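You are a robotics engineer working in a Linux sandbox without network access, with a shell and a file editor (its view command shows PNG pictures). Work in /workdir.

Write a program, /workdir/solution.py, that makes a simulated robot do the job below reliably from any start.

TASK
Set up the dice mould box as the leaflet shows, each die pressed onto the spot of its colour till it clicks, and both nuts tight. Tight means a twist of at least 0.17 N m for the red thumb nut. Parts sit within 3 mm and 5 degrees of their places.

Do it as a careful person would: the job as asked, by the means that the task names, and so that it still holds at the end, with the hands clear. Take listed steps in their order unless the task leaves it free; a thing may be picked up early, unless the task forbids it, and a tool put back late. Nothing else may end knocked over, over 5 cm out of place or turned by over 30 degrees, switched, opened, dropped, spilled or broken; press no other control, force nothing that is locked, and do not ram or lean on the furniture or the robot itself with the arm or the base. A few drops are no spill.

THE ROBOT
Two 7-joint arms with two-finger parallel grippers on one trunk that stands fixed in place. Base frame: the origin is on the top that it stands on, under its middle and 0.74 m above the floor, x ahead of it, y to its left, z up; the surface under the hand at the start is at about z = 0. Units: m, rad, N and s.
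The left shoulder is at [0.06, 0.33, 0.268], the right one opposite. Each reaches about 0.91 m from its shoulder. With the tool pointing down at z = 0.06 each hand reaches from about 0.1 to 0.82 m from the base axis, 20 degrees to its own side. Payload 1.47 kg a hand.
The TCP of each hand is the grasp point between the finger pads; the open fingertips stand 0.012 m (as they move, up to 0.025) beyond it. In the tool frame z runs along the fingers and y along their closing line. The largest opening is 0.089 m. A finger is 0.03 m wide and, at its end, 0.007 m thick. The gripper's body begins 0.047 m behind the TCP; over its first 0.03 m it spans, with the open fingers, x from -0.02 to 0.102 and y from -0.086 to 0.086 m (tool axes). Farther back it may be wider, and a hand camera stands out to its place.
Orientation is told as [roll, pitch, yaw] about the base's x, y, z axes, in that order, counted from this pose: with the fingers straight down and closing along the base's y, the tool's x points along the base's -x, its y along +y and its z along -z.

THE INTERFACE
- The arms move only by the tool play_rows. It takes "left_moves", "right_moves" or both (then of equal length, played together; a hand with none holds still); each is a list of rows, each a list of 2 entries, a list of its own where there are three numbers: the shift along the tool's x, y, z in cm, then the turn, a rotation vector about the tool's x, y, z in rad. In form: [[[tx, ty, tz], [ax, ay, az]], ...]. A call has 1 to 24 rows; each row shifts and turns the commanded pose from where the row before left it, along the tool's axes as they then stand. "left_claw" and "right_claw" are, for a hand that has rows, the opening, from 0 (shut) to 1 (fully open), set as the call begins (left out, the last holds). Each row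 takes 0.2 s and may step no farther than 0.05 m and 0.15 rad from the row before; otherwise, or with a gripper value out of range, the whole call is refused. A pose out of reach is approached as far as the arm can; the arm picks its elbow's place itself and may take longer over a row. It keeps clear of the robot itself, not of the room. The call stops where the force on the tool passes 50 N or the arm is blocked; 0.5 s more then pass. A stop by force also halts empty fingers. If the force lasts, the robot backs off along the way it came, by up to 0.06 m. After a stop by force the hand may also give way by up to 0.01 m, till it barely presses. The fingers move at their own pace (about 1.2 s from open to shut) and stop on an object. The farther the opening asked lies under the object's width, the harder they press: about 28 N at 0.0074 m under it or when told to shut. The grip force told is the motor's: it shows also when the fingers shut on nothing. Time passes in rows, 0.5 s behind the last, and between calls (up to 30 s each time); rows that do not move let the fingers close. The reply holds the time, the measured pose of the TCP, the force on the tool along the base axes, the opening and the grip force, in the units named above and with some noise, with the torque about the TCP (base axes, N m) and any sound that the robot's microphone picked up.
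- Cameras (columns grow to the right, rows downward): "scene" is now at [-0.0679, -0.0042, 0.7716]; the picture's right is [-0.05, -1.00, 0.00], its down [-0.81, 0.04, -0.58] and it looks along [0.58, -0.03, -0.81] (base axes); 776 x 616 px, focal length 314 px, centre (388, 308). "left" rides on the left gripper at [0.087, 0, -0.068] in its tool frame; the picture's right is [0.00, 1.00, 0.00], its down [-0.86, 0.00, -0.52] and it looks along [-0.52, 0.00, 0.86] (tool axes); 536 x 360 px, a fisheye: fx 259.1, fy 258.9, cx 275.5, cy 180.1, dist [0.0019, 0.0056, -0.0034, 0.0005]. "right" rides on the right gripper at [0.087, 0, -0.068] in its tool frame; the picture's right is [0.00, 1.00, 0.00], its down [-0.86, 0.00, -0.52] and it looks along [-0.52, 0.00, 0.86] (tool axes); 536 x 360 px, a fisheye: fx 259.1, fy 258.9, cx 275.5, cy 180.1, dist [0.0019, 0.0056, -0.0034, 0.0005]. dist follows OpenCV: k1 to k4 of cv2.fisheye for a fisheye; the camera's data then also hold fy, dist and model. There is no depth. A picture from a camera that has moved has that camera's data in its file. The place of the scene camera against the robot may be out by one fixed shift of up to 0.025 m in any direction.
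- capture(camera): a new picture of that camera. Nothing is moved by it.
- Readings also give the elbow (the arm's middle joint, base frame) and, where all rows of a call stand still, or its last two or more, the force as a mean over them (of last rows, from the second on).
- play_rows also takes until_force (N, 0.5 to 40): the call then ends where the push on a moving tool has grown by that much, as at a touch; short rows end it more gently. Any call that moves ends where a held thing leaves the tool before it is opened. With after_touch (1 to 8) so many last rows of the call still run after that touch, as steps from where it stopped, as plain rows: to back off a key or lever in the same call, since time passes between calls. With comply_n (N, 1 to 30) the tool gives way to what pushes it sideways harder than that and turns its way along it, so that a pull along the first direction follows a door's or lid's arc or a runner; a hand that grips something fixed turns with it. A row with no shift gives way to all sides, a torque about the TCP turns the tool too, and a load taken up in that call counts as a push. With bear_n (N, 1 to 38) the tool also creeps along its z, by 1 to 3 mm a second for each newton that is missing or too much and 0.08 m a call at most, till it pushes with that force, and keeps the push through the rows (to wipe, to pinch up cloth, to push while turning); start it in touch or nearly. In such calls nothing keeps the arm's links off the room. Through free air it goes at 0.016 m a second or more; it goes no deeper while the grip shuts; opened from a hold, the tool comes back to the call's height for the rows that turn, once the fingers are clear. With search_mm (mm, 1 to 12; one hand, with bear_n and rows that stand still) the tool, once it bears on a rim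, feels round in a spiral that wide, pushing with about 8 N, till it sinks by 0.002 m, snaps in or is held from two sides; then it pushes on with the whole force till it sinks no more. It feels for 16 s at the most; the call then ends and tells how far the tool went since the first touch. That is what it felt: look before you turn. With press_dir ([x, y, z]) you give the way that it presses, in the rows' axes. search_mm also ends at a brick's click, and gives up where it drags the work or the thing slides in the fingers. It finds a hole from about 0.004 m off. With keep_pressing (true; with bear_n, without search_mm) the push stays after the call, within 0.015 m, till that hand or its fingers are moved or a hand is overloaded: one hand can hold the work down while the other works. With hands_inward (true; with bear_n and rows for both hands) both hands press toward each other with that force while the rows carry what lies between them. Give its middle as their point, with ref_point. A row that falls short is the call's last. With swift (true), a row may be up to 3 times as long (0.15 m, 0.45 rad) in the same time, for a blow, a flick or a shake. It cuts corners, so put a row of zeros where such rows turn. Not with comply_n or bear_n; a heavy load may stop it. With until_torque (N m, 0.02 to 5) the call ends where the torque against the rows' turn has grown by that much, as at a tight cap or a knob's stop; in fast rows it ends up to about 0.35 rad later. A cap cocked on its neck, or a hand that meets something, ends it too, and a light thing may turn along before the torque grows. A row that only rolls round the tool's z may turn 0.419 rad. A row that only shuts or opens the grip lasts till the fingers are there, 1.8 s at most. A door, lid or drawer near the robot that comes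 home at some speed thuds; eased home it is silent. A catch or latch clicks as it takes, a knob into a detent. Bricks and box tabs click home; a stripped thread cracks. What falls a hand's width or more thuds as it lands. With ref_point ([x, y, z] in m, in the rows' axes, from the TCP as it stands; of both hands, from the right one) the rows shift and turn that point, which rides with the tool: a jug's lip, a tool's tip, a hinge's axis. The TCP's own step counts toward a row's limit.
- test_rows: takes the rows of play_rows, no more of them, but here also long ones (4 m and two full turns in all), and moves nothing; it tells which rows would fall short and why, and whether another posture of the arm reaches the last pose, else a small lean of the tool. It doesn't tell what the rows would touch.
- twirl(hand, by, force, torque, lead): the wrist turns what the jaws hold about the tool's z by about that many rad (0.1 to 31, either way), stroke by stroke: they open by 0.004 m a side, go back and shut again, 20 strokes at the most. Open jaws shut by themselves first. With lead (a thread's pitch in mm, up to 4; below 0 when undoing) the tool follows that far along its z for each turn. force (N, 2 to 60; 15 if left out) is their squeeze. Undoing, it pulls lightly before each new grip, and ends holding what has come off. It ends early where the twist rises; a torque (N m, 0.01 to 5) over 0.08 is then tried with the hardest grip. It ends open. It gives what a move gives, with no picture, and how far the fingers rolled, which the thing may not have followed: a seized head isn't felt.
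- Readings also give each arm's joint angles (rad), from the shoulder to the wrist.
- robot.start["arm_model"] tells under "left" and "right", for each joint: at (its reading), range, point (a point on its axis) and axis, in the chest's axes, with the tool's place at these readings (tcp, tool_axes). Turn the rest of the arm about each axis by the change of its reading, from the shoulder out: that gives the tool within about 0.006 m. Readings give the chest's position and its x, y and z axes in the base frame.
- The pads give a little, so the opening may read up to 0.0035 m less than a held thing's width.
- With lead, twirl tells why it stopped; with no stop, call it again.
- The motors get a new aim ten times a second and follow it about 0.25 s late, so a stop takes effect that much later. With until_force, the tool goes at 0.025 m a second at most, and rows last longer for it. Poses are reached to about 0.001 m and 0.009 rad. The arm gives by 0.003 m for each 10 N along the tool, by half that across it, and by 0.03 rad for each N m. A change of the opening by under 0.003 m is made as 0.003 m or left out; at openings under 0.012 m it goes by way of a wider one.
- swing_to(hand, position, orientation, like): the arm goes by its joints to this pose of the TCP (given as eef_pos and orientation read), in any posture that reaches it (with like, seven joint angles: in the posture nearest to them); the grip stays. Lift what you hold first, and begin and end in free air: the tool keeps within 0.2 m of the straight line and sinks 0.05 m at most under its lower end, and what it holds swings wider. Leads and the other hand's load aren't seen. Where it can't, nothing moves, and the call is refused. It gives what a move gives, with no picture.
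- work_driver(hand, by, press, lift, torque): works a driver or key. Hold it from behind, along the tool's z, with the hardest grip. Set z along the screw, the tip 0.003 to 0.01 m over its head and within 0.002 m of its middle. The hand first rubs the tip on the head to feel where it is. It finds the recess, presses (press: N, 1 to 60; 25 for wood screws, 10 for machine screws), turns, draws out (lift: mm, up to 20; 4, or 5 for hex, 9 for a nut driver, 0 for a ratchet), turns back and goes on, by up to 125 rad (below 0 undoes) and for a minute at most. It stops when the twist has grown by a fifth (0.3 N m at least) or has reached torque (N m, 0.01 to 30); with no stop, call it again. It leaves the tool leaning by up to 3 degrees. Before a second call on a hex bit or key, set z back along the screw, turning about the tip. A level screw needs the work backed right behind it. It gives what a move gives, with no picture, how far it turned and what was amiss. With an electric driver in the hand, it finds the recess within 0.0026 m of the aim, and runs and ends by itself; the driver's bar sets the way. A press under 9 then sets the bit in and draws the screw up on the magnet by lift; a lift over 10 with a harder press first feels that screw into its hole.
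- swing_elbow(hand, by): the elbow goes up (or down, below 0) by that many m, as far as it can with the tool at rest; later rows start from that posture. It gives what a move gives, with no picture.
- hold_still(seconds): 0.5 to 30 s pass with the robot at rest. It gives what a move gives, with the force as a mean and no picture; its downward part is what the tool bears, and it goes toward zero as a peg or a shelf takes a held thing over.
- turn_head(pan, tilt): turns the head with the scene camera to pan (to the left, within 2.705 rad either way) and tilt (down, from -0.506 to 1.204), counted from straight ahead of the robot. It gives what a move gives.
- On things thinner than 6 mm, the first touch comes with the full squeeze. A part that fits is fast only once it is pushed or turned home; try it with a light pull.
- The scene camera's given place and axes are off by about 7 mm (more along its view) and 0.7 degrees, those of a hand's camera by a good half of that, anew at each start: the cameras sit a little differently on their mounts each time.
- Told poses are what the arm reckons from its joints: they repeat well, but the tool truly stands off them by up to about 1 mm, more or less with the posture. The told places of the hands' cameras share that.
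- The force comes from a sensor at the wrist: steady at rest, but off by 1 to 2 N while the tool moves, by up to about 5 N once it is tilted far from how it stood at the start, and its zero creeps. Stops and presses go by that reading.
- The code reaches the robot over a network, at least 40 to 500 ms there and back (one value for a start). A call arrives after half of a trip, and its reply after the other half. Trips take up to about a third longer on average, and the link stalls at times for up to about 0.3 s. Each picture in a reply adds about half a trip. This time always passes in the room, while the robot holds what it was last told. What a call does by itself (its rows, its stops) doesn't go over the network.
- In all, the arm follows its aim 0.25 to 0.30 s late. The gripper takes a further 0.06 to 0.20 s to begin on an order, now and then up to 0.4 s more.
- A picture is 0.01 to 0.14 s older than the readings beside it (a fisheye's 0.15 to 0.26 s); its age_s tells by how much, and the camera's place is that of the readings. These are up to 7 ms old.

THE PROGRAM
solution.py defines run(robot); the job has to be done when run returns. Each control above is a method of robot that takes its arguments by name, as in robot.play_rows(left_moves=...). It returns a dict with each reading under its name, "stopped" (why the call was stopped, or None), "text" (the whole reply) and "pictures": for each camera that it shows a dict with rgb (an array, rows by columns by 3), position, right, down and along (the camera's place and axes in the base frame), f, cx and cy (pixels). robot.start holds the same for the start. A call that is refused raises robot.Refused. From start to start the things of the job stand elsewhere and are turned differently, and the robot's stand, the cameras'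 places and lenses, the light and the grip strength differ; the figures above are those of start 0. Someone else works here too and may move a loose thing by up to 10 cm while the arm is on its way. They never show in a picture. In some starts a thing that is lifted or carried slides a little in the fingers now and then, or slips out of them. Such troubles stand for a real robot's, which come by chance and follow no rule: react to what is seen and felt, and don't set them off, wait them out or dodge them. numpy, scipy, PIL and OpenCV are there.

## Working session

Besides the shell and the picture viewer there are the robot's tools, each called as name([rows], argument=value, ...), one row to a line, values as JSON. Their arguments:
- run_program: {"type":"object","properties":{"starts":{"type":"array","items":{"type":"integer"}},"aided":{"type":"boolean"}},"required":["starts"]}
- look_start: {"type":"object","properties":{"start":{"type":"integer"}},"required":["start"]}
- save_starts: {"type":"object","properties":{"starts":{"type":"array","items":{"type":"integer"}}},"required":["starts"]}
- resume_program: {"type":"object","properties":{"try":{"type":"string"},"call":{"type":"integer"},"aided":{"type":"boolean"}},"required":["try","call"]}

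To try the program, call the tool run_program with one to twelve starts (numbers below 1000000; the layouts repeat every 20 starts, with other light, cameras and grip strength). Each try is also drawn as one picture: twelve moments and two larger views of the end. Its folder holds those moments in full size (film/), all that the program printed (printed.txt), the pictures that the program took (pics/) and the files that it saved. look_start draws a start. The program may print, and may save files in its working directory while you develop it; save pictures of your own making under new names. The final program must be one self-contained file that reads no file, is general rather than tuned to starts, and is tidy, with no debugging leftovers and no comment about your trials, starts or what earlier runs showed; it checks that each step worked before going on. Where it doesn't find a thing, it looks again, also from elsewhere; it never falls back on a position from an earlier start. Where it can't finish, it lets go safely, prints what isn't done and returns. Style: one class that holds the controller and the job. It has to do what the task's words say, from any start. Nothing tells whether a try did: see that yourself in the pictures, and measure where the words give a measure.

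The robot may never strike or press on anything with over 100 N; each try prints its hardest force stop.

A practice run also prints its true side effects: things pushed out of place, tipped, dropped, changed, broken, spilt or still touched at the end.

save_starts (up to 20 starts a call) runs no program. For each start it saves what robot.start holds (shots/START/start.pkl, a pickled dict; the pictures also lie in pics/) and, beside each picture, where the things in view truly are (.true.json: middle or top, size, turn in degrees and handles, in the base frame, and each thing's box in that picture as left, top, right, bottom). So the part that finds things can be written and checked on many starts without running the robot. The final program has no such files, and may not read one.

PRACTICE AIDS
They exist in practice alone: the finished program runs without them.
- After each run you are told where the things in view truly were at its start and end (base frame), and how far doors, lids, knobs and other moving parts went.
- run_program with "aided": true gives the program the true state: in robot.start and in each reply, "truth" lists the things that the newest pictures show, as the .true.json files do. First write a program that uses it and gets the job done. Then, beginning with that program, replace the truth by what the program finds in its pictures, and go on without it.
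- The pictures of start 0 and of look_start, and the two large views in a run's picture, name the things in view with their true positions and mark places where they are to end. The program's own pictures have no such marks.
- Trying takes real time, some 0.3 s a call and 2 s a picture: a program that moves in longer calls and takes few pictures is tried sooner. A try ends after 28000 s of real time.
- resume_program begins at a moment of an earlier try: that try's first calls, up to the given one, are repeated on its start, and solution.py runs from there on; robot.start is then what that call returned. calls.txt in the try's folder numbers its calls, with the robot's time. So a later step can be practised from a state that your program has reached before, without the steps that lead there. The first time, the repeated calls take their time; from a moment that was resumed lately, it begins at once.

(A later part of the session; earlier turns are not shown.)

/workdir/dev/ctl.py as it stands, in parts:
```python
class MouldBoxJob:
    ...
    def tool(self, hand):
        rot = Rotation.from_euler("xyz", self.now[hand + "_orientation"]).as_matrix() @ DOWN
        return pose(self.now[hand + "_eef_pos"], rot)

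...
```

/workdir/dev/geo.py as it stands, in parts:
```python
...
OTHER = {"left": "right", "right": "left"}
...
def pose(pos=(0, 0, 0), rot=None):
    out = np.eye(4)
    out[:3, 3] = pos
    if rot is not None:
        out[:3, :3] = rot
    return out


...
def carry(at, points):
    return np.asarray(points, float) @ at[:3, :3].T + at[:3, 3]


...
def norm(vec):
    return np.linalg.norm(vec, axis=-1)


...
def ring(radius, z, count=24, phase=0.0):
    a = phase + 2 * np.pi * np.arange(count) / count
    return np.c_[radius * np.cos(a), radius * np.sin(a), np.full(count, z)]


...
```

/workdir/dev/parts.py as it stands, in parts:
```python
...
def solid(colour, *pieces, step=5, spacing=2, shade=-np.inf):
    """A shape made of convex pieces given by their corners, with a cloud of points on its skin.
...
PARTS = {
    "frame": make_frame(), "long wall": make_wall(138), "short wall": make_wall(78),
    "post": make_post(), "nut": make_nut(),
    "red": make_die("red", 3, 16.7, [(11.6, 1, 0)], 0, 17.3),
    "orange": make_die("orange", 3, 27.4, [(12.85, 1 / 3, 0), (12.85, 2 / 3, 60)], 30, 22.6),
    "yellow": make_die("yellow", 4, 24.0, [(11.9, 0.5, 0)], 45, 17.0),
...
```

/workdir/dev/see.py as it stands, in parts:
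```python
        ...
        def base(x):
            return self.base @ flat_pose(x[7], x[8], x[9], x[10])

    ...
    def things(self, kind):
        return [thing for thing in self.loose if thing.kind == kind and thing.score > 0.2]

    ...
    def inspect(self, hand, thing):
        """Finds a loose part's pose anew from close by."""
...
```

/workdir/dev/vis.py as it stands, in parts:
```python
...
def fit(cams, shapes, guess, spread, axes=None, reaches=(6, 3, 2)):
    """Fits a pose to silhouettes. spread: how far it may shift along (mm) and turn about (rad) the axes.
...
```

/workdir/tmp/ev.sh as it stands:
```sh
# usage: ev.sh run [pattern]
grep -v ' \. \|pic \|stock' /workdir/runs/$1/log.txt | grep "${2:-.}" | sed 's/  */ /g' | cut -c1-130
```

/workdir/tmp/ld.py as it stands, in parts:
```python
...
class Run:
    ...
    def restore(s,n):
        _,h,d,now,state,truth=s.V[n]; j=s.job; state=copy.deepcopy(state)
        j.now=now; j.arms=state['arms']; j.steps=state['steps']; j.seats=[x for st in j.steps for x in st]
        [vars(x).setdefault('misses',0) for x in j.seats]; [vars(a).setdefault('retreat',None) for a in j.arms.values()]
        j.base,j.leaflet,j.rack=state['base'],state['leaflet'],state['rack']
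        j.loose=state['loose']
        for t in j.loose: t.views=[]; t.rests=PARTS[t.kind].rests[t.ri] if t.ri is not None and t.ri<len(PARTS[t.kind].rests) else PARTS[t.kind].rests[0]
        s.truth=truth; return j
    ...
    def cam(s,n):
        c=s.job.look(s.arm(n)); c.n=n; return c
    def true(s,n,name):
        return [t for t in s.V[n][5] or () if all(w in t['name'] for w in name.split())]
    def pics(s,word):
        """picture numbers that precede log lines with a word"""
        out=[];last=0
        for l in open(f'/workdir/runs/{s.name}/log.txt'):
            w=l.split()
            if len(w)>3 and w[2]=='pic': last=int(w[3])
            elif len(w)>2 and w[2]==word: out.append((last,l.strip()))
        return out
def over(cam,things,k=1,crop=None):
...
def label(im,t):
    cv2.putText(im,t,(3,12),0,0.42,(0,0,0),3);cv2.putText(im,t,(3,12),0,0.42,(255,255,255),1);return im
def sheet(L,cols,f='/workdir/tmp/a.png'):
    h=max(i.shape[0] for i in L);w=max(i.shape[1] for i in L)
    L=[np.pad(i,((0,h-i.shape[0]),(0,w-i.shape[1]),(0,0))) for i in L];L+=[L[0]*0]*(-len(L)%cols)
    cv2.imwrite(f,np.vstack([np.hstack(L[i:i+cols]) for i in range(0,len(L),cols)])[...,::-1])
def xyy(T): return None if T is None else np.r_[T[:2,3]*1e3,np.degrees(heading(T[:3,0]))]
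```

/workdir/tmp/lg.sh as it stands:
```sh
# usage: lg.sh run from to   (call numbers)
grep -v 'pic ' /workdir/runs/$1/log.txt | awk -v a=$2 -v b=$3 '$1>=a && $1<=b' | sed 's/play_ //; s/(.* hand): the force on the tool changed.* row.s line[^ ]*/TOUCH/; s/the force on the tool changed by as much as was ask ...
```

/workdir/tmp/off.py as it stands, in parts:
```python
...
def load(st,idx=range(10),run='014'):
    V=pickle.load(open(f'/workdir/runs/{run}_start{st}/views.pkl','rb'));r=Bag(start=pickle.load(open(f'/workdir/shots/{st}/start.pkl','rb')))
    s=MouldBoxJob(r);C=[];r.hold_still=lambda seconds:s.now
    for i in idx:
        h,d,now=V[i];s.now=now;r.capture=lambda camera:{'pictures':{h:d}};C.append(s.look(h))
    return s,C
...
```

```bash
cd /workdir; cat tmp/z18.py; sh tmp/ev.sh 022_start11 | awk '$1>=790' | cut -c1-200; echo; sh tmp/ev.sh 019_start0 | grep -A40 'fill nut' | head -50
```

```text
exec(open('/workdir/tmp/ld.py').read())
r=Run('022_start11');L=[];sh=PARTS['nut'].shape
for n,l in r.pics('inspect'):
    if ' nut ' in l and len(L)<4:
        j=r.restore(n+1 if False else n);c=r.cam(n);t=min(j.things('nut'),key=lambda t:norm(t.pose[:3,3]-c.tool[:3,3]));t.views=[];j.inspect(c.hand,t)
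        L.append(label(over(c,[(sh,t.pose)],3,(carry(t.pose,[0,0,.006]),44)),'%d %.2f'%(n,t.score)))
for n,l in r.pics('load'):
    if ' nut 1' in l:
        j=r.restore(n);c=r.cam(n);T=c.tool@j.arms[c.hand].load.hold
        L.append(label(over(c,[(sh,T)],3,(carry(T,[0,0,.006]),44)),'%d held'%n))
sheet(L,4)
 792 1203.9 inspect nut 0.58 [ 0.1 -0.6 0. ] truth 
 792 1203.9 choose nut right True 0.2 [614.9 94.6 27.6] open 41
 796 1206.6 inspect nut 0.62 [ 0.2 -0.2 -0. ] truth 
 796 1206.6 choose nut right True 0.1 [615. 94.5 27.6] open 41
 801 1215.5 !! fill the fingers did not get the nut part
 801 1215.5 free_hands
 805 1222.5 survey nut
 849 1261.0 base True 0.65 [-0.4 -0.6 0. ] -2.8
 849 1261.0 fill nut
 849 1261.0 choose nut right True 1.0 [645.5 35.5 27.7] open 41
 854 1271.6 inspect nut 0.60 [-0.6 -0.7 -0. ] truth 
 854 1271.6 choose nut right True 0.3 [644.9 34.7 27.6] open 41
 857 1277.5 put_in right nut
 861 1282.3 base True 0.64 [-0.8 -1. 0. ] 5.3
 861 1282.3 load nut 1 False 0.44 [-3.8 0.1 -0. -0.1 -0.8 -0. ] truth 
 867 1293.5 side 1 base 0.62 [ 0.9 -0.5 -1.8 1.7 -0.6 -4.1] cpu 0.3
 867 1293.5 load nut 2 True 0.46 [-2.7 0.1 -1.6 -0. -1.5 -0. ]|0.45 [ -2. 0.1 -2.2 -0.2 -91.9 -0.1]|0.01 [-0.1 0. -0.1 -0. -6.6 -0
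 867 1293.5 lower_in right 0.008
 872 1312.6 lower_in -> True
 874 1315.0 feel_top right 0 0.012
 877 1320.3 feel_top -> -0.0034671543004018562
 878 1321.3 !! put_in the nut part is not home
 878 1321.3 !! fill the nut part is not home
 878 1321.3 free_hands
 882 1326.2 survey nut
 926 1364.6 base True 0.65 [-0. -0.4 0. ] -17.0
 926 1364.6 hunt nut 
 942 1393.0 hunt -> True
 942 1393.0 fill nut
 942 1393.0 choose nut right False 17.8 [ 646. -184.7 100. ] open 41
 947 1400.4 inspect nut 0.42 [ 0. -0.5 -0.3] truth 
 947 1400.4 choose nut right False 17.1 [ 646. -185.1 99.7] open 41
 950 1406.3 meeting None cpu 0.1
 950 1406.3 set_down right
 955 1419.2 survey nut
1002 1463.0 base True 0.68 [ 0. -0.7 0. ] -5.1
1002 1463.0 fill nut
1002 1463.0 choose nut right True 1.1 [399.7 -45.9 27.6] open 41
1007 1471.7 inspect nut 0.59 [-0.4 -0.2 0. ] truth 
1007 1471.7 choose nut right True 0.4 [399.3 -46.2 27.6] open 41
1010 1477.6 put_in right nut
1014 1482.5 base True 0.64 [-1.1 -1.1 0. ] 6.0
1014 1482.5 load nut 1 False 0.32 [-3.4 0. -0. -0.1 0.1 -0. ] truth 
1020 1493.0 side 1 base 0.62 [ 0.8 -0.8 -1.7 1.5 -0.6 -4.2] cpu 0.3
1020 1493.0 load nut 2 True 0.35 [-2.2 0.1 -1.8 0. -0.3 -0. ]|0.36 [ -1.3 0.1 -2.9 -0.2 -14.4 -0. ]|0.02 [ 0. 0. 0.1 -0. -2.4 0. ]
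1020 1493.0 lower_in right 0.008
1024 1505.7 lower_in -> True
1026 1508.4 feel_top right 0.0018910404374418571 0.012
1029 1513.0 feel_top -> 0.0022328456995981405
1030 1514.0 fill nut
1030 1514.0 choose nut right True 0.7 [354.6 211. 27.7] open 41
1034 1518.8 inspect nut 0.58 [ 0. -1.5 -0. ] truth 
1034 1518.8 choose nut right True 0.2 [354.6 209.4 27.6] open 41
1038 1521.8 inspect nut 0.58 [ 0.3 -0.1 -0. ] truth 
1038 1521.8 choose nut right True 0.1 [354.9 209.3 27.6] open 41
1041 1527.5 put_in right nut
1045 1531.9 base True 0.66 [0.2 0.8 0. ] -6.9
1045 1531.9 load nut 1 False 0.45 [-3.4 0.1 -0. -0.1 -1.5 -0. ] truth 
1051 1540.2 side 1 base 0.52 [ 1.1 -0.6 -0.5 -0.4 2.1 -0.3] cpu 0.4
1051 1540.2 load nut 2 True 0.42 [-2.3 0. -1.3 -0. -1.9 -0. ]|0.47 [ -1.9 0.1 -1. -0.2 -141.1 -0.1]|0.02 [ 0.2 -0. 0.4 0. 13. 0. ]
1051 1540.2 lower_in right 0.008
1056 1553.0 lower_in -> True
1058 1555.8 feel_top right 0.0009338559908469019 0.012
1061 1560.3 feel_top -> 0.0023328456995981434
1062 1561.3 turn_nut nut 5.0
1073 1688.3 turn_nut -> (5.000011692174985, False)
1073 1688.3 turn_nut nut 9
1085 1865.3 turn_nut -> (6.130489252956717, True)
1085 1865.3 turn_nut nut 9
1095 1904.9 turn_nut -> (0.944425432307307, False)
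1095 1904.9 free_hands
1100 1912.9 survey nut
1144 1948.6 base True 0.65 [-0.4 0.2 0. ] -7.6
1144 1948.6 turn_nut nut 9
1156 1997.9 turn_nut -> (0.5638859633745852, True)
1156 1997.9 turn_nut nut 9
1170 2029.3 turn_nut -> (0.03326338310620613, True)
1170 2029.3 turn_nut nut 9
1185 2070.1 turn_nut -> (0.1610648024089981, True)
1185 2070.1 free_hands

 659 1089.6 fill nut
 659 1089.6 choose nut left True 0.5 [539.7 426.4 27.7] open 41
 662 1094.5 inspect nut 0.58 [-0.6 -1.3 -0.1] truth 
 662 1094.5 choose nut left True 0.2 [539.1 425.1 27.6] open 41
 665 1100.4 put_in left nut
 668 1105.7 base True 0.71 [-0.1 0.5 0. ] -1.6
 668 1105.7 load nut 1 True 0.43 [-0.5 0.1 0. -0.3 -0.4 -0. ] truth 
 668 1105.7 lower_in left 0.008
 672 1111.9 lower_in -> True
 674 1114.5 feel_top left 0.00031816553660582447 0.012
 677 1119.3 feel_top -> 0.0010328456995981478
 678 1120.3 fill nut
 678 1120.3 choose nut left True 0.5 [318.2 305.1 27.8] open 41
 681 1124.1 inspect nut 0.59 [-0.8 -0.5 -0.2] truth 
 681 1124.1 choose nut left True 0.1 [317.3 304.6 27.6] open 41
 684 1130.0 put_in left nut
 687 1134.8 base True 0.66 [-0.1 0.1 0. ] -1.2
 687 1134.8 load nut 1 True 0.43 [-0.7 0. -0. -0.1 -0.6 -0. ] truth 
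 687 1134.8 lower_in left 0.008
 692 1143.0 lower_in -> True
 694 1145.7 feel_top left 0 0.012
 697 1150.2 feel_top -> 0.0007328456995981392
 698 1151.2 turn_nut nut 5.0
 710 1290.1 turn_nut -> (5.000011692174985, False)
 710 1290.1 turn_nut nut 9
 722 1464.8 turn_nut -> (6.15006531095702, True)
 722 1464.8 turn_nut nut 9
 731 1534.7 turn_nut -> (0.9250085292500958, True)
 731 1534.7 turn_nut nut 9
 742 1562.8 turn_nut -> (0.002705634032562221, True)
 742 1562.8 free_hands
```

```bash
cd /workdir; OMP_NUM_THREADS=1 python tmp/z18.py; sh tmp/lg.sh 022_start11 857 878 200;  sh tmp/lg.sh 022_start11 1020 1095 230 | grep -v 'inspect\|choose'
```

```text
 857 1277.5 . r 1 _claw=0 [644.6 34.8 28.1] F [-0.2 -0.8 0.7] w25.2 
 857 1277.5 put_in right nut
 859 1281.2 . r 11 [ 638.8 -193.4 138.1] F [-0.3 -0.7 0.3] w25.2 
 861 1282.3 base True 0.64 [-0.8 -1. 0. ] 5.3
 861 1282.3 load nut 1 False 0.44 [-3.8 0.1 -0. -0.1 -0.8 -0. ] truth 
 863 1287.4 . l 17 _claw=0.67 [587.1 4.1 310.5] F [-0.1 0. 1. ] w59.9 q-0.2,0.3,0.8,1.6,0.1,1.0
 867 1293.5 . l 17 [305.7 535.8 340.7] F [ 1.1 -0.7 0.8] w59.9 q-0.6,-0.5,-0.1,2.2,-0.0,1.5
 867 1293.5 side 1 base 0.62 [ 0.9 -0.5 -1.8 1.7 -0.6 -4.1] cpu 0.3
 867 1293.5 load nut 2 True 0.46 [-2.7 0.1 -1.6 -0. -1.5 -0. ]|0.45 [ -2. 0.1 -2.2 -0.2 -91.9 -0.1]|0.01 [-0.1 0. -0.1 -0. -6.6 -0. ] truth 
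 867 1293.5 lower_in right 0.008
 868 1295.4 . r 6 force=5 [ 640.5 -192.1 119.2] F [-0.2 -0.5 0.4] w25.2 
 869 1296.2 . r 1 [ 640.2 -192.8 119.2] F [-0.5 -0.6 0.4] w25.2 
 870 1297.9 . r 9 force=4 [ 640.7 -193.2 116.2] F [-0.5 -0.8 1.1] w25.2 row 6 (right hand): TOUCH
 871 1311.8 . r 2 ear_n=8 ch_mm=3 [ 645.3 -185.5 101.8] F [-0.3 -0.8 7.7] w25.2 row 2 (right hand): SANK; the commanded pose is now t 
 872 1312.6 . r 1 force=5 [ 645. -185.6 102.2] F [-0.3 -0.4 0.3] w25.2 
 872 1312.6 lower_in -> True
 873 1313.6 . r 1 _claw=0.35 [ 645.2 -185.4 102.6] F [-0.5 -0.5 0.4] w30.7 
 874 1315.0 . r 3 [ 644.9 -185.5 137.6] F [-0.4 -0.6 0.7] w30.7 
 874 1315.0 feel_top right 0 0.012
 875 1316.3 . r 1 _claw=0.13 [ 643. -187. 128.8] F [-0.4 -0.5 0.7] w11.8 
 876 1317.1 . r 1 _claw=0.13 [ 643. -187. 128.9] F [-0.5 -0.5 0.6] w11.8 
 877 1320.3 . r 12 force=3 [ 643.4 -186.9 114.4] F [-0.7 -0.6 1.2] w11.8 row 12 (right hand): TOUCH
 877 1320.3 feel_top -> -0.0034671543004018562
 878 1321.3 . r 2 [ 642.9 -186.5 144.7] F [-0.6 -0.6 0.4] w11.8 
 878 1321.3 !! put_in the nut part is not home
 878 1321.3 !! fill the nut part is not home
 878 1321.3 free_hands
1020 1493.0 . l 17 [305.2 536.4 340.8] F [ 1.2 -0.5 1.1] w59.6 q-0.4,-0.6,-0.2,2.2,-0.1,1.5
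1020 1493.0 side 1 base 0.62 [ 0.8 -0.8 -1.7 1.5 -0.6 -4.2] cpu 0.3
1020 1493.0 load nut 2 True 0.35 [-2.2 0.1 -1.8 0. -0.3 -0. ]|0.36 [ -1.3 0.1 -2.9 -0.2 -14.4 -0. ]|0.02 [ 0. 0. 0.1 -0. -2.4 0. ] truth 
1020 1493.0 lower_in right 0.008
1021 1494.8 . r 6 force=5 [ 638.1 -196.1 118.8] F [ 0.1 -0.5 0.3] w24.4 
1022 1496.5 . r 9 force=4 [ 638.2 -196. 116. ] F [ 0.3 -0.3 0.8] w24.4 row 6 (right hand): TOUCH
1023 1504.6 . r 2 ear_n=8 ch_mm=3 [ 633.9 -197.7 107.7] F [-0.3 -1.2 7.5] w24.4 row 2 (right hand): SANK; the commanded pose is now t 
1024 1505.7 . r 2 force=5 [ 633.9 -197.7 107.7] F [ 0.3 -0.5 0.9] w24.4 row 2 (right hand): TOUCH
1024 1505.7 lower_in -> True
1025 1507.2 . r 1 _claw=0.34 [ 633.9 -197.7 107.7] F [ 0.1 -0.5 0.5] w30.3 
1026 1508.4 . r 3 [ 633.2 -197.4 142.5] F [ 0.1 -0.5 0.1] w30.3 
1026 1508.4 feel_top right 0.0018910404374418571 0.012
1027 1509.8 . r 1 _claw=0.13 [ 631.9 -198.3 131.7] F [ 0. -0.8 0.3] w11.5 
1028 1510.6 . r 1 _claw=0.13 [ 632. -198.3 131.7] F [-0.1 -0.7 0.3] w11.5 
1029 1513.0 . r 13 force=3 [ 631.7 -198.6 120.1] F [-0.4 -0.7 1.2] w11.5 row 10 (right hand): TOUCH
1029 1513.0 feel_top -> 0.0022328456995981405
1030 1514.0 . r 2 [ 631.4 -198.8 150.7] F [ 0.1 -0.5 0. ] w11.5 
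1030 1514.0 fill nut
1032 1517.7 . r 14 _claw=0.46 [355.2 211.6 79.2] F [ 0.3 -0.8 0.4] w41.4 q0.9,0.7,0.2,1.6,-0.1,0.9
1036 1520.7 . r 4 _claw=0.46 [355.2 210.3 78.7] F [ 0. -0.6 0.4] w41.4 
1039 1522.9 . r 1 _claw=0.46 [355.7 209.7 69.1] F [ 0. -0.3 0.4] w41.4 
1040 1526.1 . r 13 force=5 [355.5 210.2 28.8] F [-0.1 -0.4 0.2] w41.4 
1041 1527.5 . r 1 _claw=0 [355.5 210.2 28.6] F [-0.2 -0.5 0.2] w25.2 
1041 1527.5 put_in right nut
1043 1530.8 . r 13 [467.7 -75.8 139.2] F [-0.1 -0.4 -0.2] w25.2 
1045 1531.9 base True 0.66 [0.2 0.8 0. ] -6.9
1045 1531.9 load nut 1 False 0.45 [-3.4 0.1 -0. -0.1 -1.5 -0. ] truth 
1047 1535.5 . l 13 _claw=0.67 [414.4 121.7 310.4] F [0.3 0.3 1.5] w59.6 
1051 1540.2 . l 13 [304.9 536.5 341. ] F [ 1.3 -0.7 1. ] w59.6 
1051 1540.2 side 1 base 0.52 [ 1.1 -0.6 -0.5 -0.4 2.1 -0.3] cpu 0.4
1051 1540.2 load nut 2 True 0.42 [-2.3 0. -1.3 -0. -1.9 -0. ]|0.47 [ -1.9 0.1 -1. -0.2 -141.1 -0.1]|0.02 [ 0.2 -0. 0.4 0. 13. 0. ] truth 
1051 1540.2 lower_in right 0.008
1052 1542.1 . r 6 force=5 [470.5 -72.2 120.2] F [-0.1 -0.4 0.3] w25.2 
1053 1542.9 . r 1 [470.5 -73.8 120. ] F [-0.1 -0.3 0.4] w25.2 
1054 1544.6 . r 9 force=4 [470.9 -73.5 116.2] F [-0.1 -0.6 0.9] w25.2 row 6 (right hand): TOUCH
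1055 1551.7 . r 2 ear_n=8 ch_mm=3 [465.7 -74.3 108.2] F [-0.3 -1.5 7.3] w25.2 row 2 (right hand): SANK; the commanded pose is now t 
1056 1553.0 . r 2 force=5 [465.7 -74.3 108.2] F [ 0.6 -0.5 0.9] w25.2 row 2 (right hand): TOUCH
1056 1553.0 lower_in -> True
1057 1554.6 . r 1 _claw=0.35 [465.6 -74.3 108.2] F [ 0.1 -0.3 0.4] w31.1 
1058 1555.8 . r 3 [465.3 -74.8 143.3] F [-0.1 -0.5 0.2] w31.1 
1058 1555.8 feel_top right 0.0009338559908469019 0.012
1059 1557.1 . r 1 _claw=0.13 [462.9 -75.6 130.7] F [ 0. -0.4 0.4] w11.8 
1060 1557.9 . r 1 _claw=0.13 [463. -75.6 130.8] F [ 0. -0.4 0.4] w11.8 
1061 1560.3 . r 12 force=3 [463.2 -75.3 120.2] F [ 0.2 -0.2 0.9] w11.8 row 9 (right hand): TOUCH
1061 1560.3 feel_top -> 0.0023328456995981434
1062 1561.3 . r 2 [462.5 -75.9 150.1] F [-0.3 -0.3 -0.2] w11.8 
1062 1561.3 turn_nut nut 5.0
1064 1563.4 . r 6 _claw=0.45 [ 634.9 -197.9 152.6] F [-0.1 -0.3 0.1] w40.0 
1067 1565.6 . r 2 [ 633.4 -198.3 122.4] F [ 0.2 -0.2 0.5] w40.0 
1068 1566.6 . r 1 [ 633.2 -197.4 123.1] F [ 0.1 -0.5 0.3] w40.0 
1069 1568.2 . r 5 force=5 [ 633. -197.6 107.9] F [ 0.2 -0.4 0.4] w40.0 
1070 1634.6 . twirl r 0 by=19 force=15 orque=0.23 lead=1 [ 633.9 -197. 104.7] F [ 0.2 -0.3 -0. ] w37.7 18.85 
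1071 1686.0 . twirl r 0 by=13 force=15 orque=0.23 lead=1 [ 633.9 -197. 102. ] F [0.2 0.1 0.2] w37.4 12.566 
1072 1687.3 . r 1 _claw=0.45 [ 633.9 -197. 101.9] F [0.2 0.1 0.2] w40.3 
1073 1688.3 . r 2 [ 634.4 -197.5 132.1] F [ 0.1 -0.1 -0.5] w40.3 
1073 1688.3 turn_nut -> (5.000011692174985, False)
1073 1688.3 turn_nut nut 9
1075 1693.9 . r 24 _claw=0.45 [489.2 -90.2 149.6] F [ 0.1 -0.4 0.2] w40.3 q0.5,0.2,-0.0,2.1,0.0,0.9
1076 1695.5 . r 5 _claw=0.45 [467.8 -74.7 151.8] F [ 0.1 -0.5 0.1] w40.3 
1079 1697.7 . r 2 [465.4 -74.5 122.5] F [-0.1 -0.5 0.2] w40.3 
1080 1699.3 . r 5 force=5 [465.7 -74.5 107.1] F [ 0. -0.3 0.1] w40.3 
1081 1765.3 . twirl r 0 by=19 force=15 orque=0.23 lead=1 [465.8 -74.2 104.3] F [ 0.2 -0.3 -0.1] w38.1 18.326 
1082 1827.2 . twirl r 0 by=19 force=15 orque=0.23 lead=1 [466.2 -74.4 101.6] F [-0.2 -0.2 -0.4] w38.1 15.708 
1083 1862.9 . twirl r 0 by=19 force=15 orque=0.23 lead=1 [466. -74.4 100.3] F [ 0. 0.1 -0.1] w38.1 the twist at the wrist rose to the torque asked for 4.485 
1084 1864.3 . r 1 _claw=0.45 [466. -74.4 100.3] F [ 0. 0.1 -0.1] w41.1 
1085 1865.3 . r 2 [466. -75.1 130.8] F [-0.1 -0.3 -0.6] w41.1 
1085 1865.3 turn_nut -> (6.130489252956717, True)
1085 1865.3 turn_nut nut 9
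1087 1867.3 . r 6 _claw=0.45 [ 635.6 -197.8 147.2] F [-0.1 0.2 -0.3] w41.1 
1090 1869.6 . r 2 [ 633.4 -198. 116.8] F [ 0. 0.1 -0.2] w40.7 
1091 1870.4 . r 1 [ 633.5 -198.2 117.6] F [-0.3 0.2 -0.2] w41.1 
1092 1872.0 . r 5 force=5 [ 633.4 -197.8 102.7] F [ 0.2 -0.1 -0.2] w40.7 
1093 1902.6 . twirl r 0 by=19 force=15 orque=0.23 lead=1 [ 634. -197. 100.9] F [-0.1 -0. -0.7] w37.4 it turns too hard, or the strokes slip, at about 0.21 N m 5.934 
1094 1903.9 . r 1 _claw=0.45 [ 634. -196.9 100.9] F [ 0. 0. -0.6] w40.3 
1095 1904.9 . r 2 [ 633.6 -197.4 131. ] F [ 0. -0.1 -0.7] w40.3 
1095 1904.9 turn_nut -> (0.944425432307307, False)
1095 1904.9 free_hands
```

View /workdir/tmp/a.png

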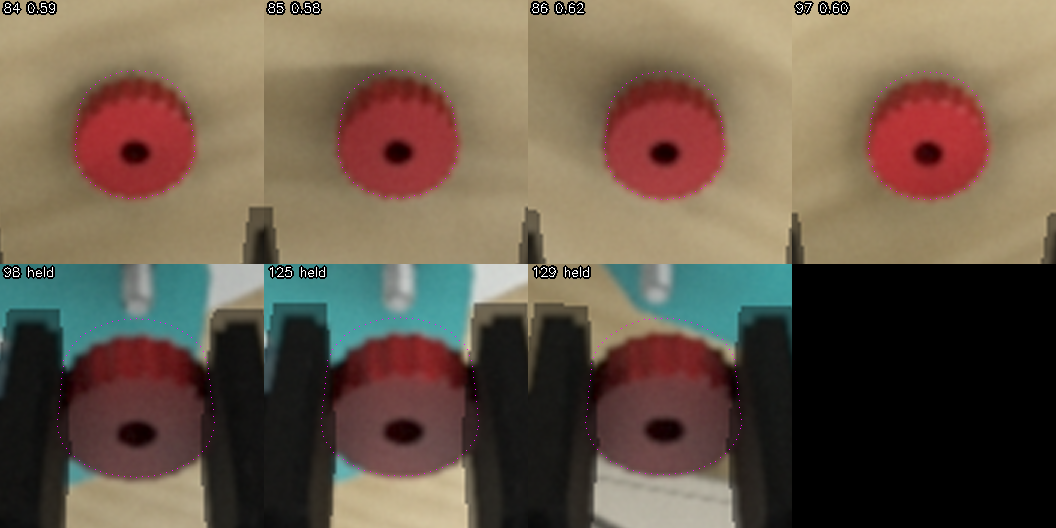

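```bash
cd /workdir; cat > tmp/w3.py <<'EOF'
exec(open('/workdir/tmp/ld.py').read())
r=Run('022_start11');L=[];sh=PARTS['nut'].shape
for n,l in r.pics('side'):
    j=r.restore(n);c=r.cam(n);h=OTHER[c.hand];ld=j.arms[h].load
    if ld and ld.kind=='nut':
        T=j.tool(h)@ld.hold;L.append(label(over(c,[],6,(carry(T,[0,0,.006]),28)),'%d side'%n))
for n in range(110,114):
    j=r.restore(n);c=r.cam(n)
    L.append(label(over(c,[],6,(np.array([.646,-.185,.08]),28)),'%d'%n))
for n in (131,132,133):
    j=r.restore(n);c=r.cam(n);s=min(j.steps[-1],key=lambda s:norm((j.base@s.pose)[:2,3]-c.tool[:2,3]))
    L.append(label(over(c,[],6,(carry(j.base@s.filled,[0,0,.006]),28)),'%d on rod'%n))
sheet(L,4);print(r.pics('hunt'),r.pics('inspect')[-6:])
EOF
OMP_NUM_THREADS=1 python tmp/w3.py
```

```text
[(109, '926 1364.6   hunt nut'), (112, '942 1393.0     hunt -> True')] [(86, '796 1206.6   inspect nut 0.62 [ 0.2 -0.2 -0. ] truth'), (97, '854 1271.6   inspect nut 0.60 [-0.6 -0.7 -0. ] truth'), (113, '947 1400.4   inspect nut 0.42 [ 0.  -0.5 -0.3] truth'), (124, '1007 1471.7   inspect nut 0.59 [-0.4 -0.2  0. ] truth'), (127, '1034 1518.8   inspect nut 0.58 [ 0.  -1.5 -0. ] truth'), (128, '1038 1521.8   inspect nut 0.58 [ 0.3 -0.1 -0. ] truth')]
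```

View /workdir/tmp/a.png

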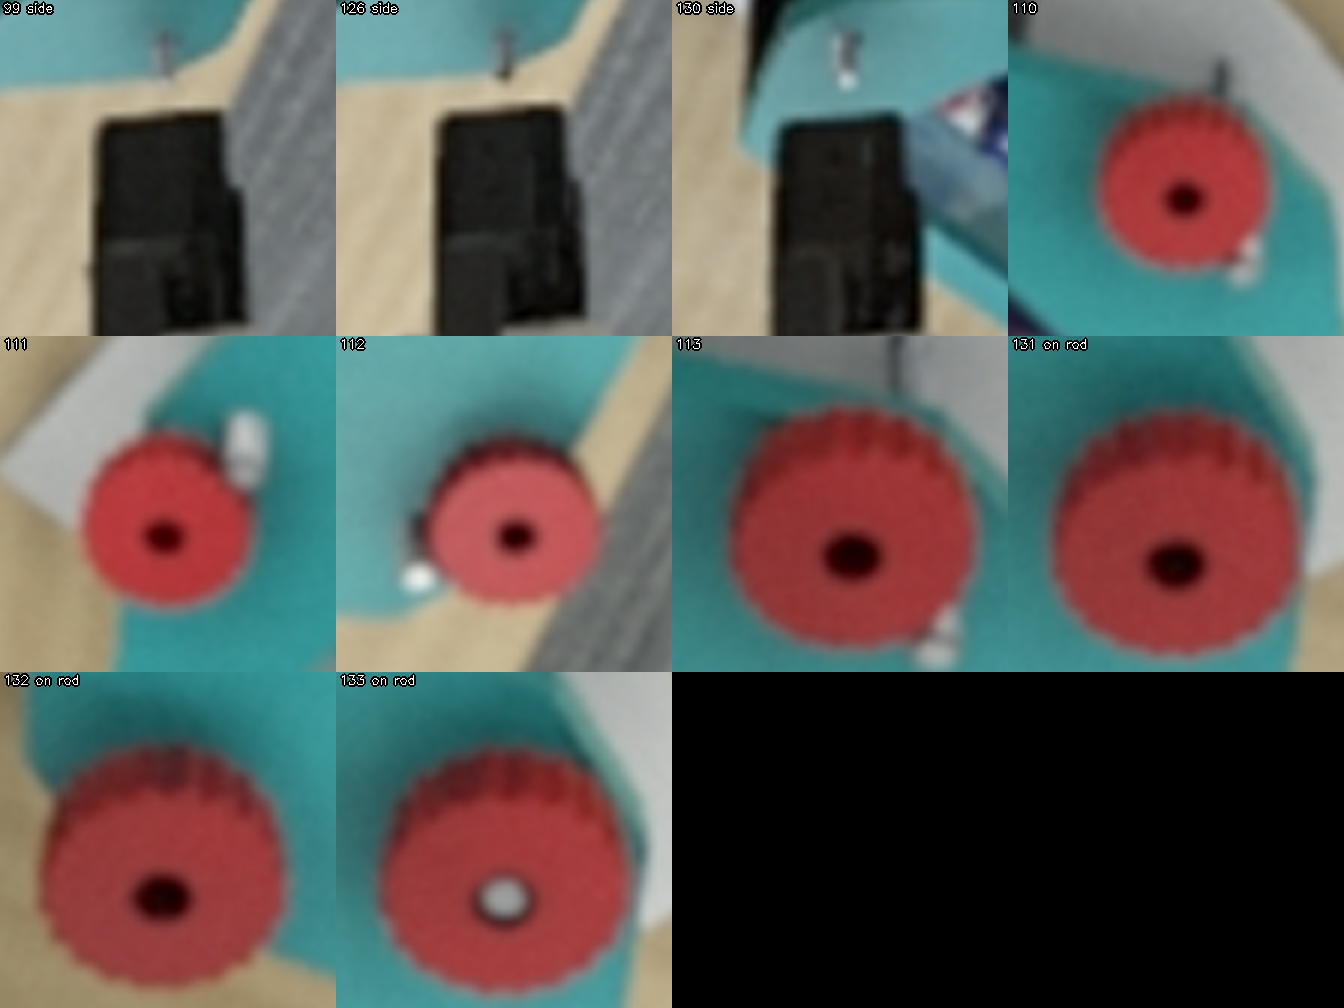

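```bash
cd /workdir; cat > tmp/w4.py <<'EOF'
exec(open('/workdir/tmp/ld.py').read())
r=Run('022_start11');S=[]
for n in (84,85,86,97,124,127,128):
    j=r.restore(n);c=r.cam(n);t=min(j.things('nut'),key=lambda t:norm(t.pose[:3,3]-c.tool[:3,3]));t.views=[];j.inspect(c.hand,t);S.append(([c],t.pose))
C=[]
for n in (110,111,112,113): j=r.restore(n);C.append(r.cam(n))
S.append((C,pose([.646,-.185,.074])))
r2=Run('019_start0') if glob.glob('/workdir/runs/019_start0/views*') else None
for top in (11.5,12,12.5,13):
  for R in (12.2,12.4,12.6):
    row=[]
    for z0 in (0,2,3,4,5,6):
        sh=solid('red',np.vstack([ring(R,z0),ring(R,top)]))
        F=[fit(c,[sh],p,(3,3,.01,0,0,0)) for c,p in S]
        row.append('%.2f/%.2f'%(np.mean([f.score for f in F[:-1]]),F[-1].score))
    print(top,R,*row)
EOF
OMP_NUM_THREADS=1 python tmp/w4.py; grep -h -A8 '"name": "red thumb\|nut' shots/*/pics/*.true.json | head -30
```

```text
11.5 12.2 0.70/0.44 0.71/0.51 0.61/0.50 0.51/0.50 0.47/0.54 0.42/0.57
11.5 12.4 0.68/0.41 0.81/0.53 0.76/0.56 0.66/0.56 0.56/0.59 0.47/0.63
11.5 12.6 0.63/0.40 0.84/0.51 0.87/0.58 0.81/0.58 0.70/0.61 0.61/0.66
12 12.2 0.64/0.41 0.77/0.53 0.70/0.55 0.59/0.56 0.51/0.58 0.48/0.62
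12 12.4 0.60/0.42 0.81/0.54 0.82/0.58 0.75/0.61 0.64/0.65 0.56/0.68
12 12.6 0.60/0.43 0.78/0.50 0.87/0.57 0.86/0.63 0.79/0.67 0.68/0.72
12.5 12.2 0.58/0.42 0.77/0.55 0.77/0.59 0.69/0.61 0.57/0.64 0.52/0.67
12.5 12.4 0.58/0.46 0.76/0.52 0.84/0.60 0.82/0.66 0.73/0.71 0.62/0.74
12.5 12.6 0.59/0.50 0.69/0.53 0.81/0.59 0.88/0.67 0.86/0.74 0.77/0.78
13 12.2 0.55/0.46 0.73/0.55 0.80/0.63 0.77/0.67 0.67/0.74 0.57/0.72
13 12.4 0.57/0.51 0.68/0.56 0.80/0.61 0.86/0.71 0.82/0.77 0.71/0.80
13 12.6 0.58/0.54 0.63/0.58 0.73/0.61 0.84/0.69 0.89/0.78 0.85/0.84
```

```bash
cd /workdir; sed -i 's/for top in (11.5,12,12.5,13)/for top in (13,13.5,14,14.5,15,15.5,16)/; s/for R in (12.2,12.4,12.6)/for R in (12.4,12.6,12.8)/; s/for z0 in (0,2,3,4,5,6)/for z0 in (4,5,5.5,6,6.5,7,8)/' tmp/w4.py; OMP_NUM_THREADS=1 python tmp/w4.py; grep -l -i 'nut' shots/*/pics/*.true.json start0/pics/*.json | head -3; python - <<'EOF'
import json,glob
for f in glob.glob('/workdir/shots/*/pics/*.true.json'):
    T=json.load(open(f))
    T=T if isinstance(T,list) else T.get('things',T)
    for t in T:
        if 'nut' in str(t): print(f,t)
EOF
```

```text
13 12.4 0.86/0.71 0.82/0.77 0.77/0.80 0.71/0.80 0.66/0.78 0.62/0.76 0.58/0.68
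13 12.6 0.84/0.69 0.89/0.78 0.87/0.83 0.85/0.84 0.81/0.84 0.75/0.84 0.67/0.77
13 12.8 0.74/0.61 0.85/0.72 0.88/0.76 0.88/0.81 0.86/0.84 0.83/0.84 0.75/0.82
13.5 12.4 0.84/0.73 0.87/0.83 0.85/0.83 0.82/0.85 0.76/0.84 0.69/0.80 0.62/0.73
13.5 12.6 0.76/0.67 0.87/0.77 0.89/0.84 0.89/0.87 0.86/0.88 0.83/0.86 0.73/0.80
13.5 12.8 0.60/0.58 0.76/0.66 0.82/0.73 0.86/0.78 0.87/0.81 0.87/0.82 0.80/0.79
14 12.4 0.77/0.72 0.86/0.82 0.88/0.85 0.87/0.87 0.84/0.87 0.80/0.83 0.68/0.76
14 12.6 0.64/0.62 0.79/0.72 0.85/0.78 0.89/0.82 0.89/0.84 0.88/0.84 0.80/0.79
14 12.8 0.54/0.52 0.62/0.60 0.71/0.66 0.78/0.70 0.82/0.75 0.86/0.77 0.84/0.75
14.5 12.4 0.65/0.66 0.80/0.77 0.86/0.80 0.88/0.83 0.88/0.84 0.86/0.81 0.77/0.74
14.5 12.6 0.56/0.54 0.68/0.65 0.76/0.70 0.82/0.75 0.87/0.76 0.89/0.77 0.86/0.73
14.5 12.8 0.52/0.44 0.55/0.53 0.58/0.58 0.65/0.62 0.73/0.67 0.79/0.69 0.84/0.69
15 12.4 0.56/0.57 0.69/0.68 0.78/0.71 0.83/0.75 0.88/0.76 0.89/0.76 0.85/0.71
15 12.6 0.53/0.48 0.58/0.57 0.63/0.62 0.71/0.67 0.78/0.69 0.84/0.70 0.88/0.69
15 12.8 0.50/0.40 0.52/0.48 0.52/0.51 0.56/0.55 0.60/0.59 0.67/0.60 0.80/0.62
15.5 12.4 0.53/0.52 0.59/0.62 0.66/0.65 0.73/0.65 0.81/0.68 0.86/0.69 0.89/0.67
15.5 12.6 0.52/0.43 0.54/0.52 0.56/0.55 0.60/0.59 0.67/0.62 0.74/0.62 0.86/0.62
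15.5 12.8 0.50/0.40 0.50/0.45 0.50/0.48 0.50/0.51 0.52/0.53 0.55/0.55 0.69/0.55
16 12.4 0.51/0.48 0.54/0.55 0.57/0.59 0.62/0.61 0.70/0.61 0.78/0.61 0.88/0.62
16 12.6 0.50/0.41 0.53/0.49 0.53/0.53 0.54/0.55 0.56/0.56 0.61/0.56 0.76/0.54
16 12.8 0.49/0.38 0.49/0.42 0.49/0.45 0.49/0.47 0.49/0.50 0.49/0.51 0.55/0.51
```

```bash
cd /workdir; cat > tmp/w5.py <<'EOF'
exec(open('/workdir/tmp/ld.py').read())
L=[]
for name in ('022_start11','022_start4','022_start6','022_start8','022_start9'):
    r=Run(name)
    ns=[n for n,l in r.pics('load') if ' frame ' in l]
    if not ns: continue
    n0=ns[-1];j=r.restore(n0+1);base=j.base.copy();print(name,n0,xyy(base))
    for n in [n0,n0+1]+[n for n,l in r.pics('load') if ' nut 1' in l]+list(range(n0+2,n0+12)):
        if n not in r.V: continue
        j=r.restore(n);c=r.cam(n);tb,tf=r.true(n,'base'),r.true(n,'frame')
        if not tb or not tf: continue
        f=fit([c],[PARTS['frame'].shape],base@pose([0,0,.064]),(4,4,.01,0,0,.04),reaches=(12,9,6,3,2))
        if f.seen<.5: continue
        print('  ',n,c.hand,'true base',np.array(tb[0]['centre'])*1e3,'frame',np.array(tf[0]['centre'])*1e3,tf[0].get('yaw',tf[0].get('turn')),'fit',xyy(f.pose),'%.2f %.2f'%(f.score,f.seen))
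        if len(L)<4 and n>n0 and name=='022_start11': L.append(over(c,[(PARTS['frame'].shape,f.pose)],1))
print(tf)
sheet(L,2)
EOF
OMP_NUM_THREADS=1 python tmp/w5.py
```

```text
022_start11 82 [ 553.6 -133.   -35. ]
   82 right true base [ 551. -134.   44.] frame [ 552. -133.  114.] 145.0 fit [ 552.7 -128.2  -35.2] 0.24 0.84
   83 right true base [ 551. -134.   44.] frame [ 552. -134.   69.] 145.0 fit [ 552.8 -134.7  -35.1] 0.78 0.95
   98 right true base [ 551. -134.   44.] frame [ 552. -134.   69.] 145.0 fit [ 552.4 -134.6  -34.8] 0.56 0.80
   125 right true base [ 550. -136.   44.] frame [ 551. -136.   69.] 144.0 fit [ 551.3 -136.8  -35.7] 0.57 0.79
   129 right true base [ 550. -136.   44.] frame [ 550. -136.   69.] 144.0 fit [ 551.5 -136.   -36.1] 0.67 0.86
   88 left true base [ 551. -134.   44.] frame [ 552. -134.   69.] 145.0 fit [ 552.6 -132.9  -35.2] 0.64 0.72
   89 left true base [ 551. -134.   44.] frame [ 552. -134.   69.] 145.0 fit [ 552.7 -133.   -35.2] 0.70 0.68
   91 left true base [ 551. -134.   44.] frame [ 552. -134.   69.] 145.0 fit [ 552.9 -134.   -34.9] 0.54 0.58
   92 right true base [ 551. -134.   44.] frame [ 552. -134.   69.] 145.0 fit [ 552.8 -134.   -35.3] 0.56 1.00
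   93 right true base [ 551. -134.   44.] frame [ 552. -134.   69.] 145.0 fit [ 552.9 -133.9  -35.1] 0.86 1.00
022_start4 80 [ 436.9  -91.2 -164.3]
   80 right true base [438. -95.  44.] frame [438. -91. 115.] -164.0 fit [ 432.3  -88.7 -163.9] 0.02 1.00
   81 left true base [438. -95.  44.] frame [438. -95.  69.] -164.0 fit [ 437.6  -94.2 -164.1] 0.75 0.90
   82 left true base [438. -95.  44.] frame [438. -95.  69.] -164.0 fit [ 436.5  -95.2 -164.1] 0.48 0.74
   83 left true base [438. -95.  44.] frame [438. -95.  69.] -164.0 fit [ 437.8  -94.4 -163.8] 0.65 1.00
   84 left true base [438. -95.  44.] frame [438. -95.  69.] -164.0 fit [ 437.5  -94.3 -163.9] 0.70 1.00
   86 left true base [438. -95.  44.] frame [438. -95.  69.] -164.0 fit [ 437.8  -93.8 -164.1] 0.50 1.00
   87 right true base [438. -95.  44.] frame [438. -95.  69.] -164.0 fit [ 438.2  -93.9 -164.2] 0.60 0.92
   88 right true base [438. -95.  44.] frame [438. -95.  69.] -164.0 fit [ 438.2  -94.3 -164.1] 0.81 1.00
   89 right true base [438. -95.  44.] frame [438. -95.  69.] -164.0 fit [ 438.3  -94.3 -164.1] 0.90 0.86
   90 right true base [438. -95.  44.] frame [438. -95.  69.] -164.0 fit [ 438.5  -94.2 -164.1] 0.88 0.54
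   91 right true base [438. -95.  44.] frame [438. -95.  69.] -164.0 fit [ 438.4  -94.4 -164.1] 0.54 1.00
022_start6 179 [490.1 -50.   90.2]
   179 left true base [493. -50.  44.] frame [490. -50. 115.] 91.0 fit [493.2 -54.1  90.5] 0.13 0.81
   180 left true base [496. -48.  44.] frame [496. -48.  69.] 89.0 fit [495.1 -47.7  89.3] 0.56 0.90
   181 left true base [496. -48.  44.] frame [496. -48.  69.] 89.0 fit [495.1 -48.4  89.4] 0.57 0.88
   182 left true base [496. -48.  44.] frame [496. -48.  69.] 89.0 fit [495.6 -47.   89.5] 0.70 1.00
   183 left true base [496. -48.  44.] frame [496. -48.  69.] 89.0 fit [495.2 -47.1  89.6] 0.73 1.00
   185 left true base [496. -48.  44.] frame [496. -48.  69.] 89.0 fit [496.1 -48.   89.8] 0.67 1.00
   186 right true base [496. -48.  44.] frame [496. -48.  69.] 89.0 fit [494.8 -47.9  89.7] 0.63 1.00
   187 right true base [496. -48.  44.] frame [496. -48.  69.] 89.0 fit [495.3 -47.9  89.6] 0.74 1.00
   188 right true base [496. -48.  44.] frame [496. -48.  69.] 89.0 fit [494.9 -48.7  89.6] 0.71 1.00
   190 right true base [496. -48.  44.] frame [496. -48.  69.] 89.0 fit [495.  -47.8  89.3] 0.67 1.00
022_start8 89 [438.5  23.5 175.9]
   89 left true base [438.  20.  44.] frame [438.  23. 114.] 176.0 fit [438.4  28.4 176.1] 0.20 0.82
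   90 left true base [437.  20.  44.] frame [437.  20.  69.] 176.0 fit [437.2  20.4 176.3] 0.73 0.91
   91 left true base [437.  20.  44.] frame [437.  20.  69.] 176.0 fit [437.3  18.5 176.4] 0.52 0.88
   92 left true base [437.  20.  44.] frame [437.  20.  69.] 176.0 fit [437.6  20.1 176.5] 0.62 1.00
   93 left true base [437.  20.  44.] frame [437.  20.  69.] 176.0 fit [437.6  20.4 176.2] 0.79 1.00
   95 left true base [437.  20.  44.] frame [437.  20.  69.] 176.0 fit [437.2  18.7 176.2] 0.56 1.00
   96 right true base [437.  20.  44.] frame [437.  20.  69.] 176.0 fit [436.6  19.9 175.9] 0.49 0.89
   97 right true base [437.  20.  44.] frame [437.  20.  69.] 176.0 fit [437.3  19.5 176.2] 0.61 1.00
   98 right true base [437.  20.  44.] frame [437.  20.  69.] 176.0 fit [436.5  19.9 176.3] 0.87 1.00
   100 right true base [437.  20.  44.] frame [437.  20.  69.] 176.0 fit [437.3  19.4 176. ] 0.47 1.00
022_start9 93 [568.1 -25.8  85.7]
   93 right true base [565. -27.  44.] frame [569. -29. 116.] -95.0 fit [568.5 -24.   85.9] 0.06 0.84
   94 right true base [565. -27.  44.] frame [565. -27.  69.] -95.0 fit [564.7 -26.4  85.4] 0.78 0.90
   95 left true base [565. -27.  44.] frame [565. -27.  69.] -95.0 fit [565.7 -28.7  85.5] 0.60 0.78
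   96 left true base [565. -27.  44.] frame [565. -27.  69.] -95.0 fit [565.6 -28.1  85.2] 0.78 1.00
   97 left true base [565. -27.  44.] frame [565. -27.  69.] -95.0 fit [566.  -27.4  85.2] 0.85 0.91
   99 left true base [565. -27.  44.] frame [565. -27.  69.] -95.0 fit [567.2 -28.8  85.3] 0.51 0.60
   100 right true base [565. -27.  44.] frame [565. -27.  69.] -95.0 fit [565.2 -26.2  85.3] 0.65 0.93
   101 right true base [565. -27.  44.] frame [565. -27.  69.] -95.0 fit [564.9 -26.1  85.5] 0.80 1.00
   102 right true base [565. -27.  44.] frame [565. -27.  69.] -95.0 fit [565.6 -26.3  85.6] 0.83 0.96
   104 right true base [565. -27.  44.] frame [565. -27.  69.] -95.0 fit [566.2 -24.9  85.1] 0.63 0.79
[{'name': 'clamp frame', 'centre': [0.565, -0.027, 0.069], 'size': [0.232, 0.112, 0.01], 'yaw': -95.0, 'tilt': 0, 'foot_top_z': [0.064, 0.074]}]
```

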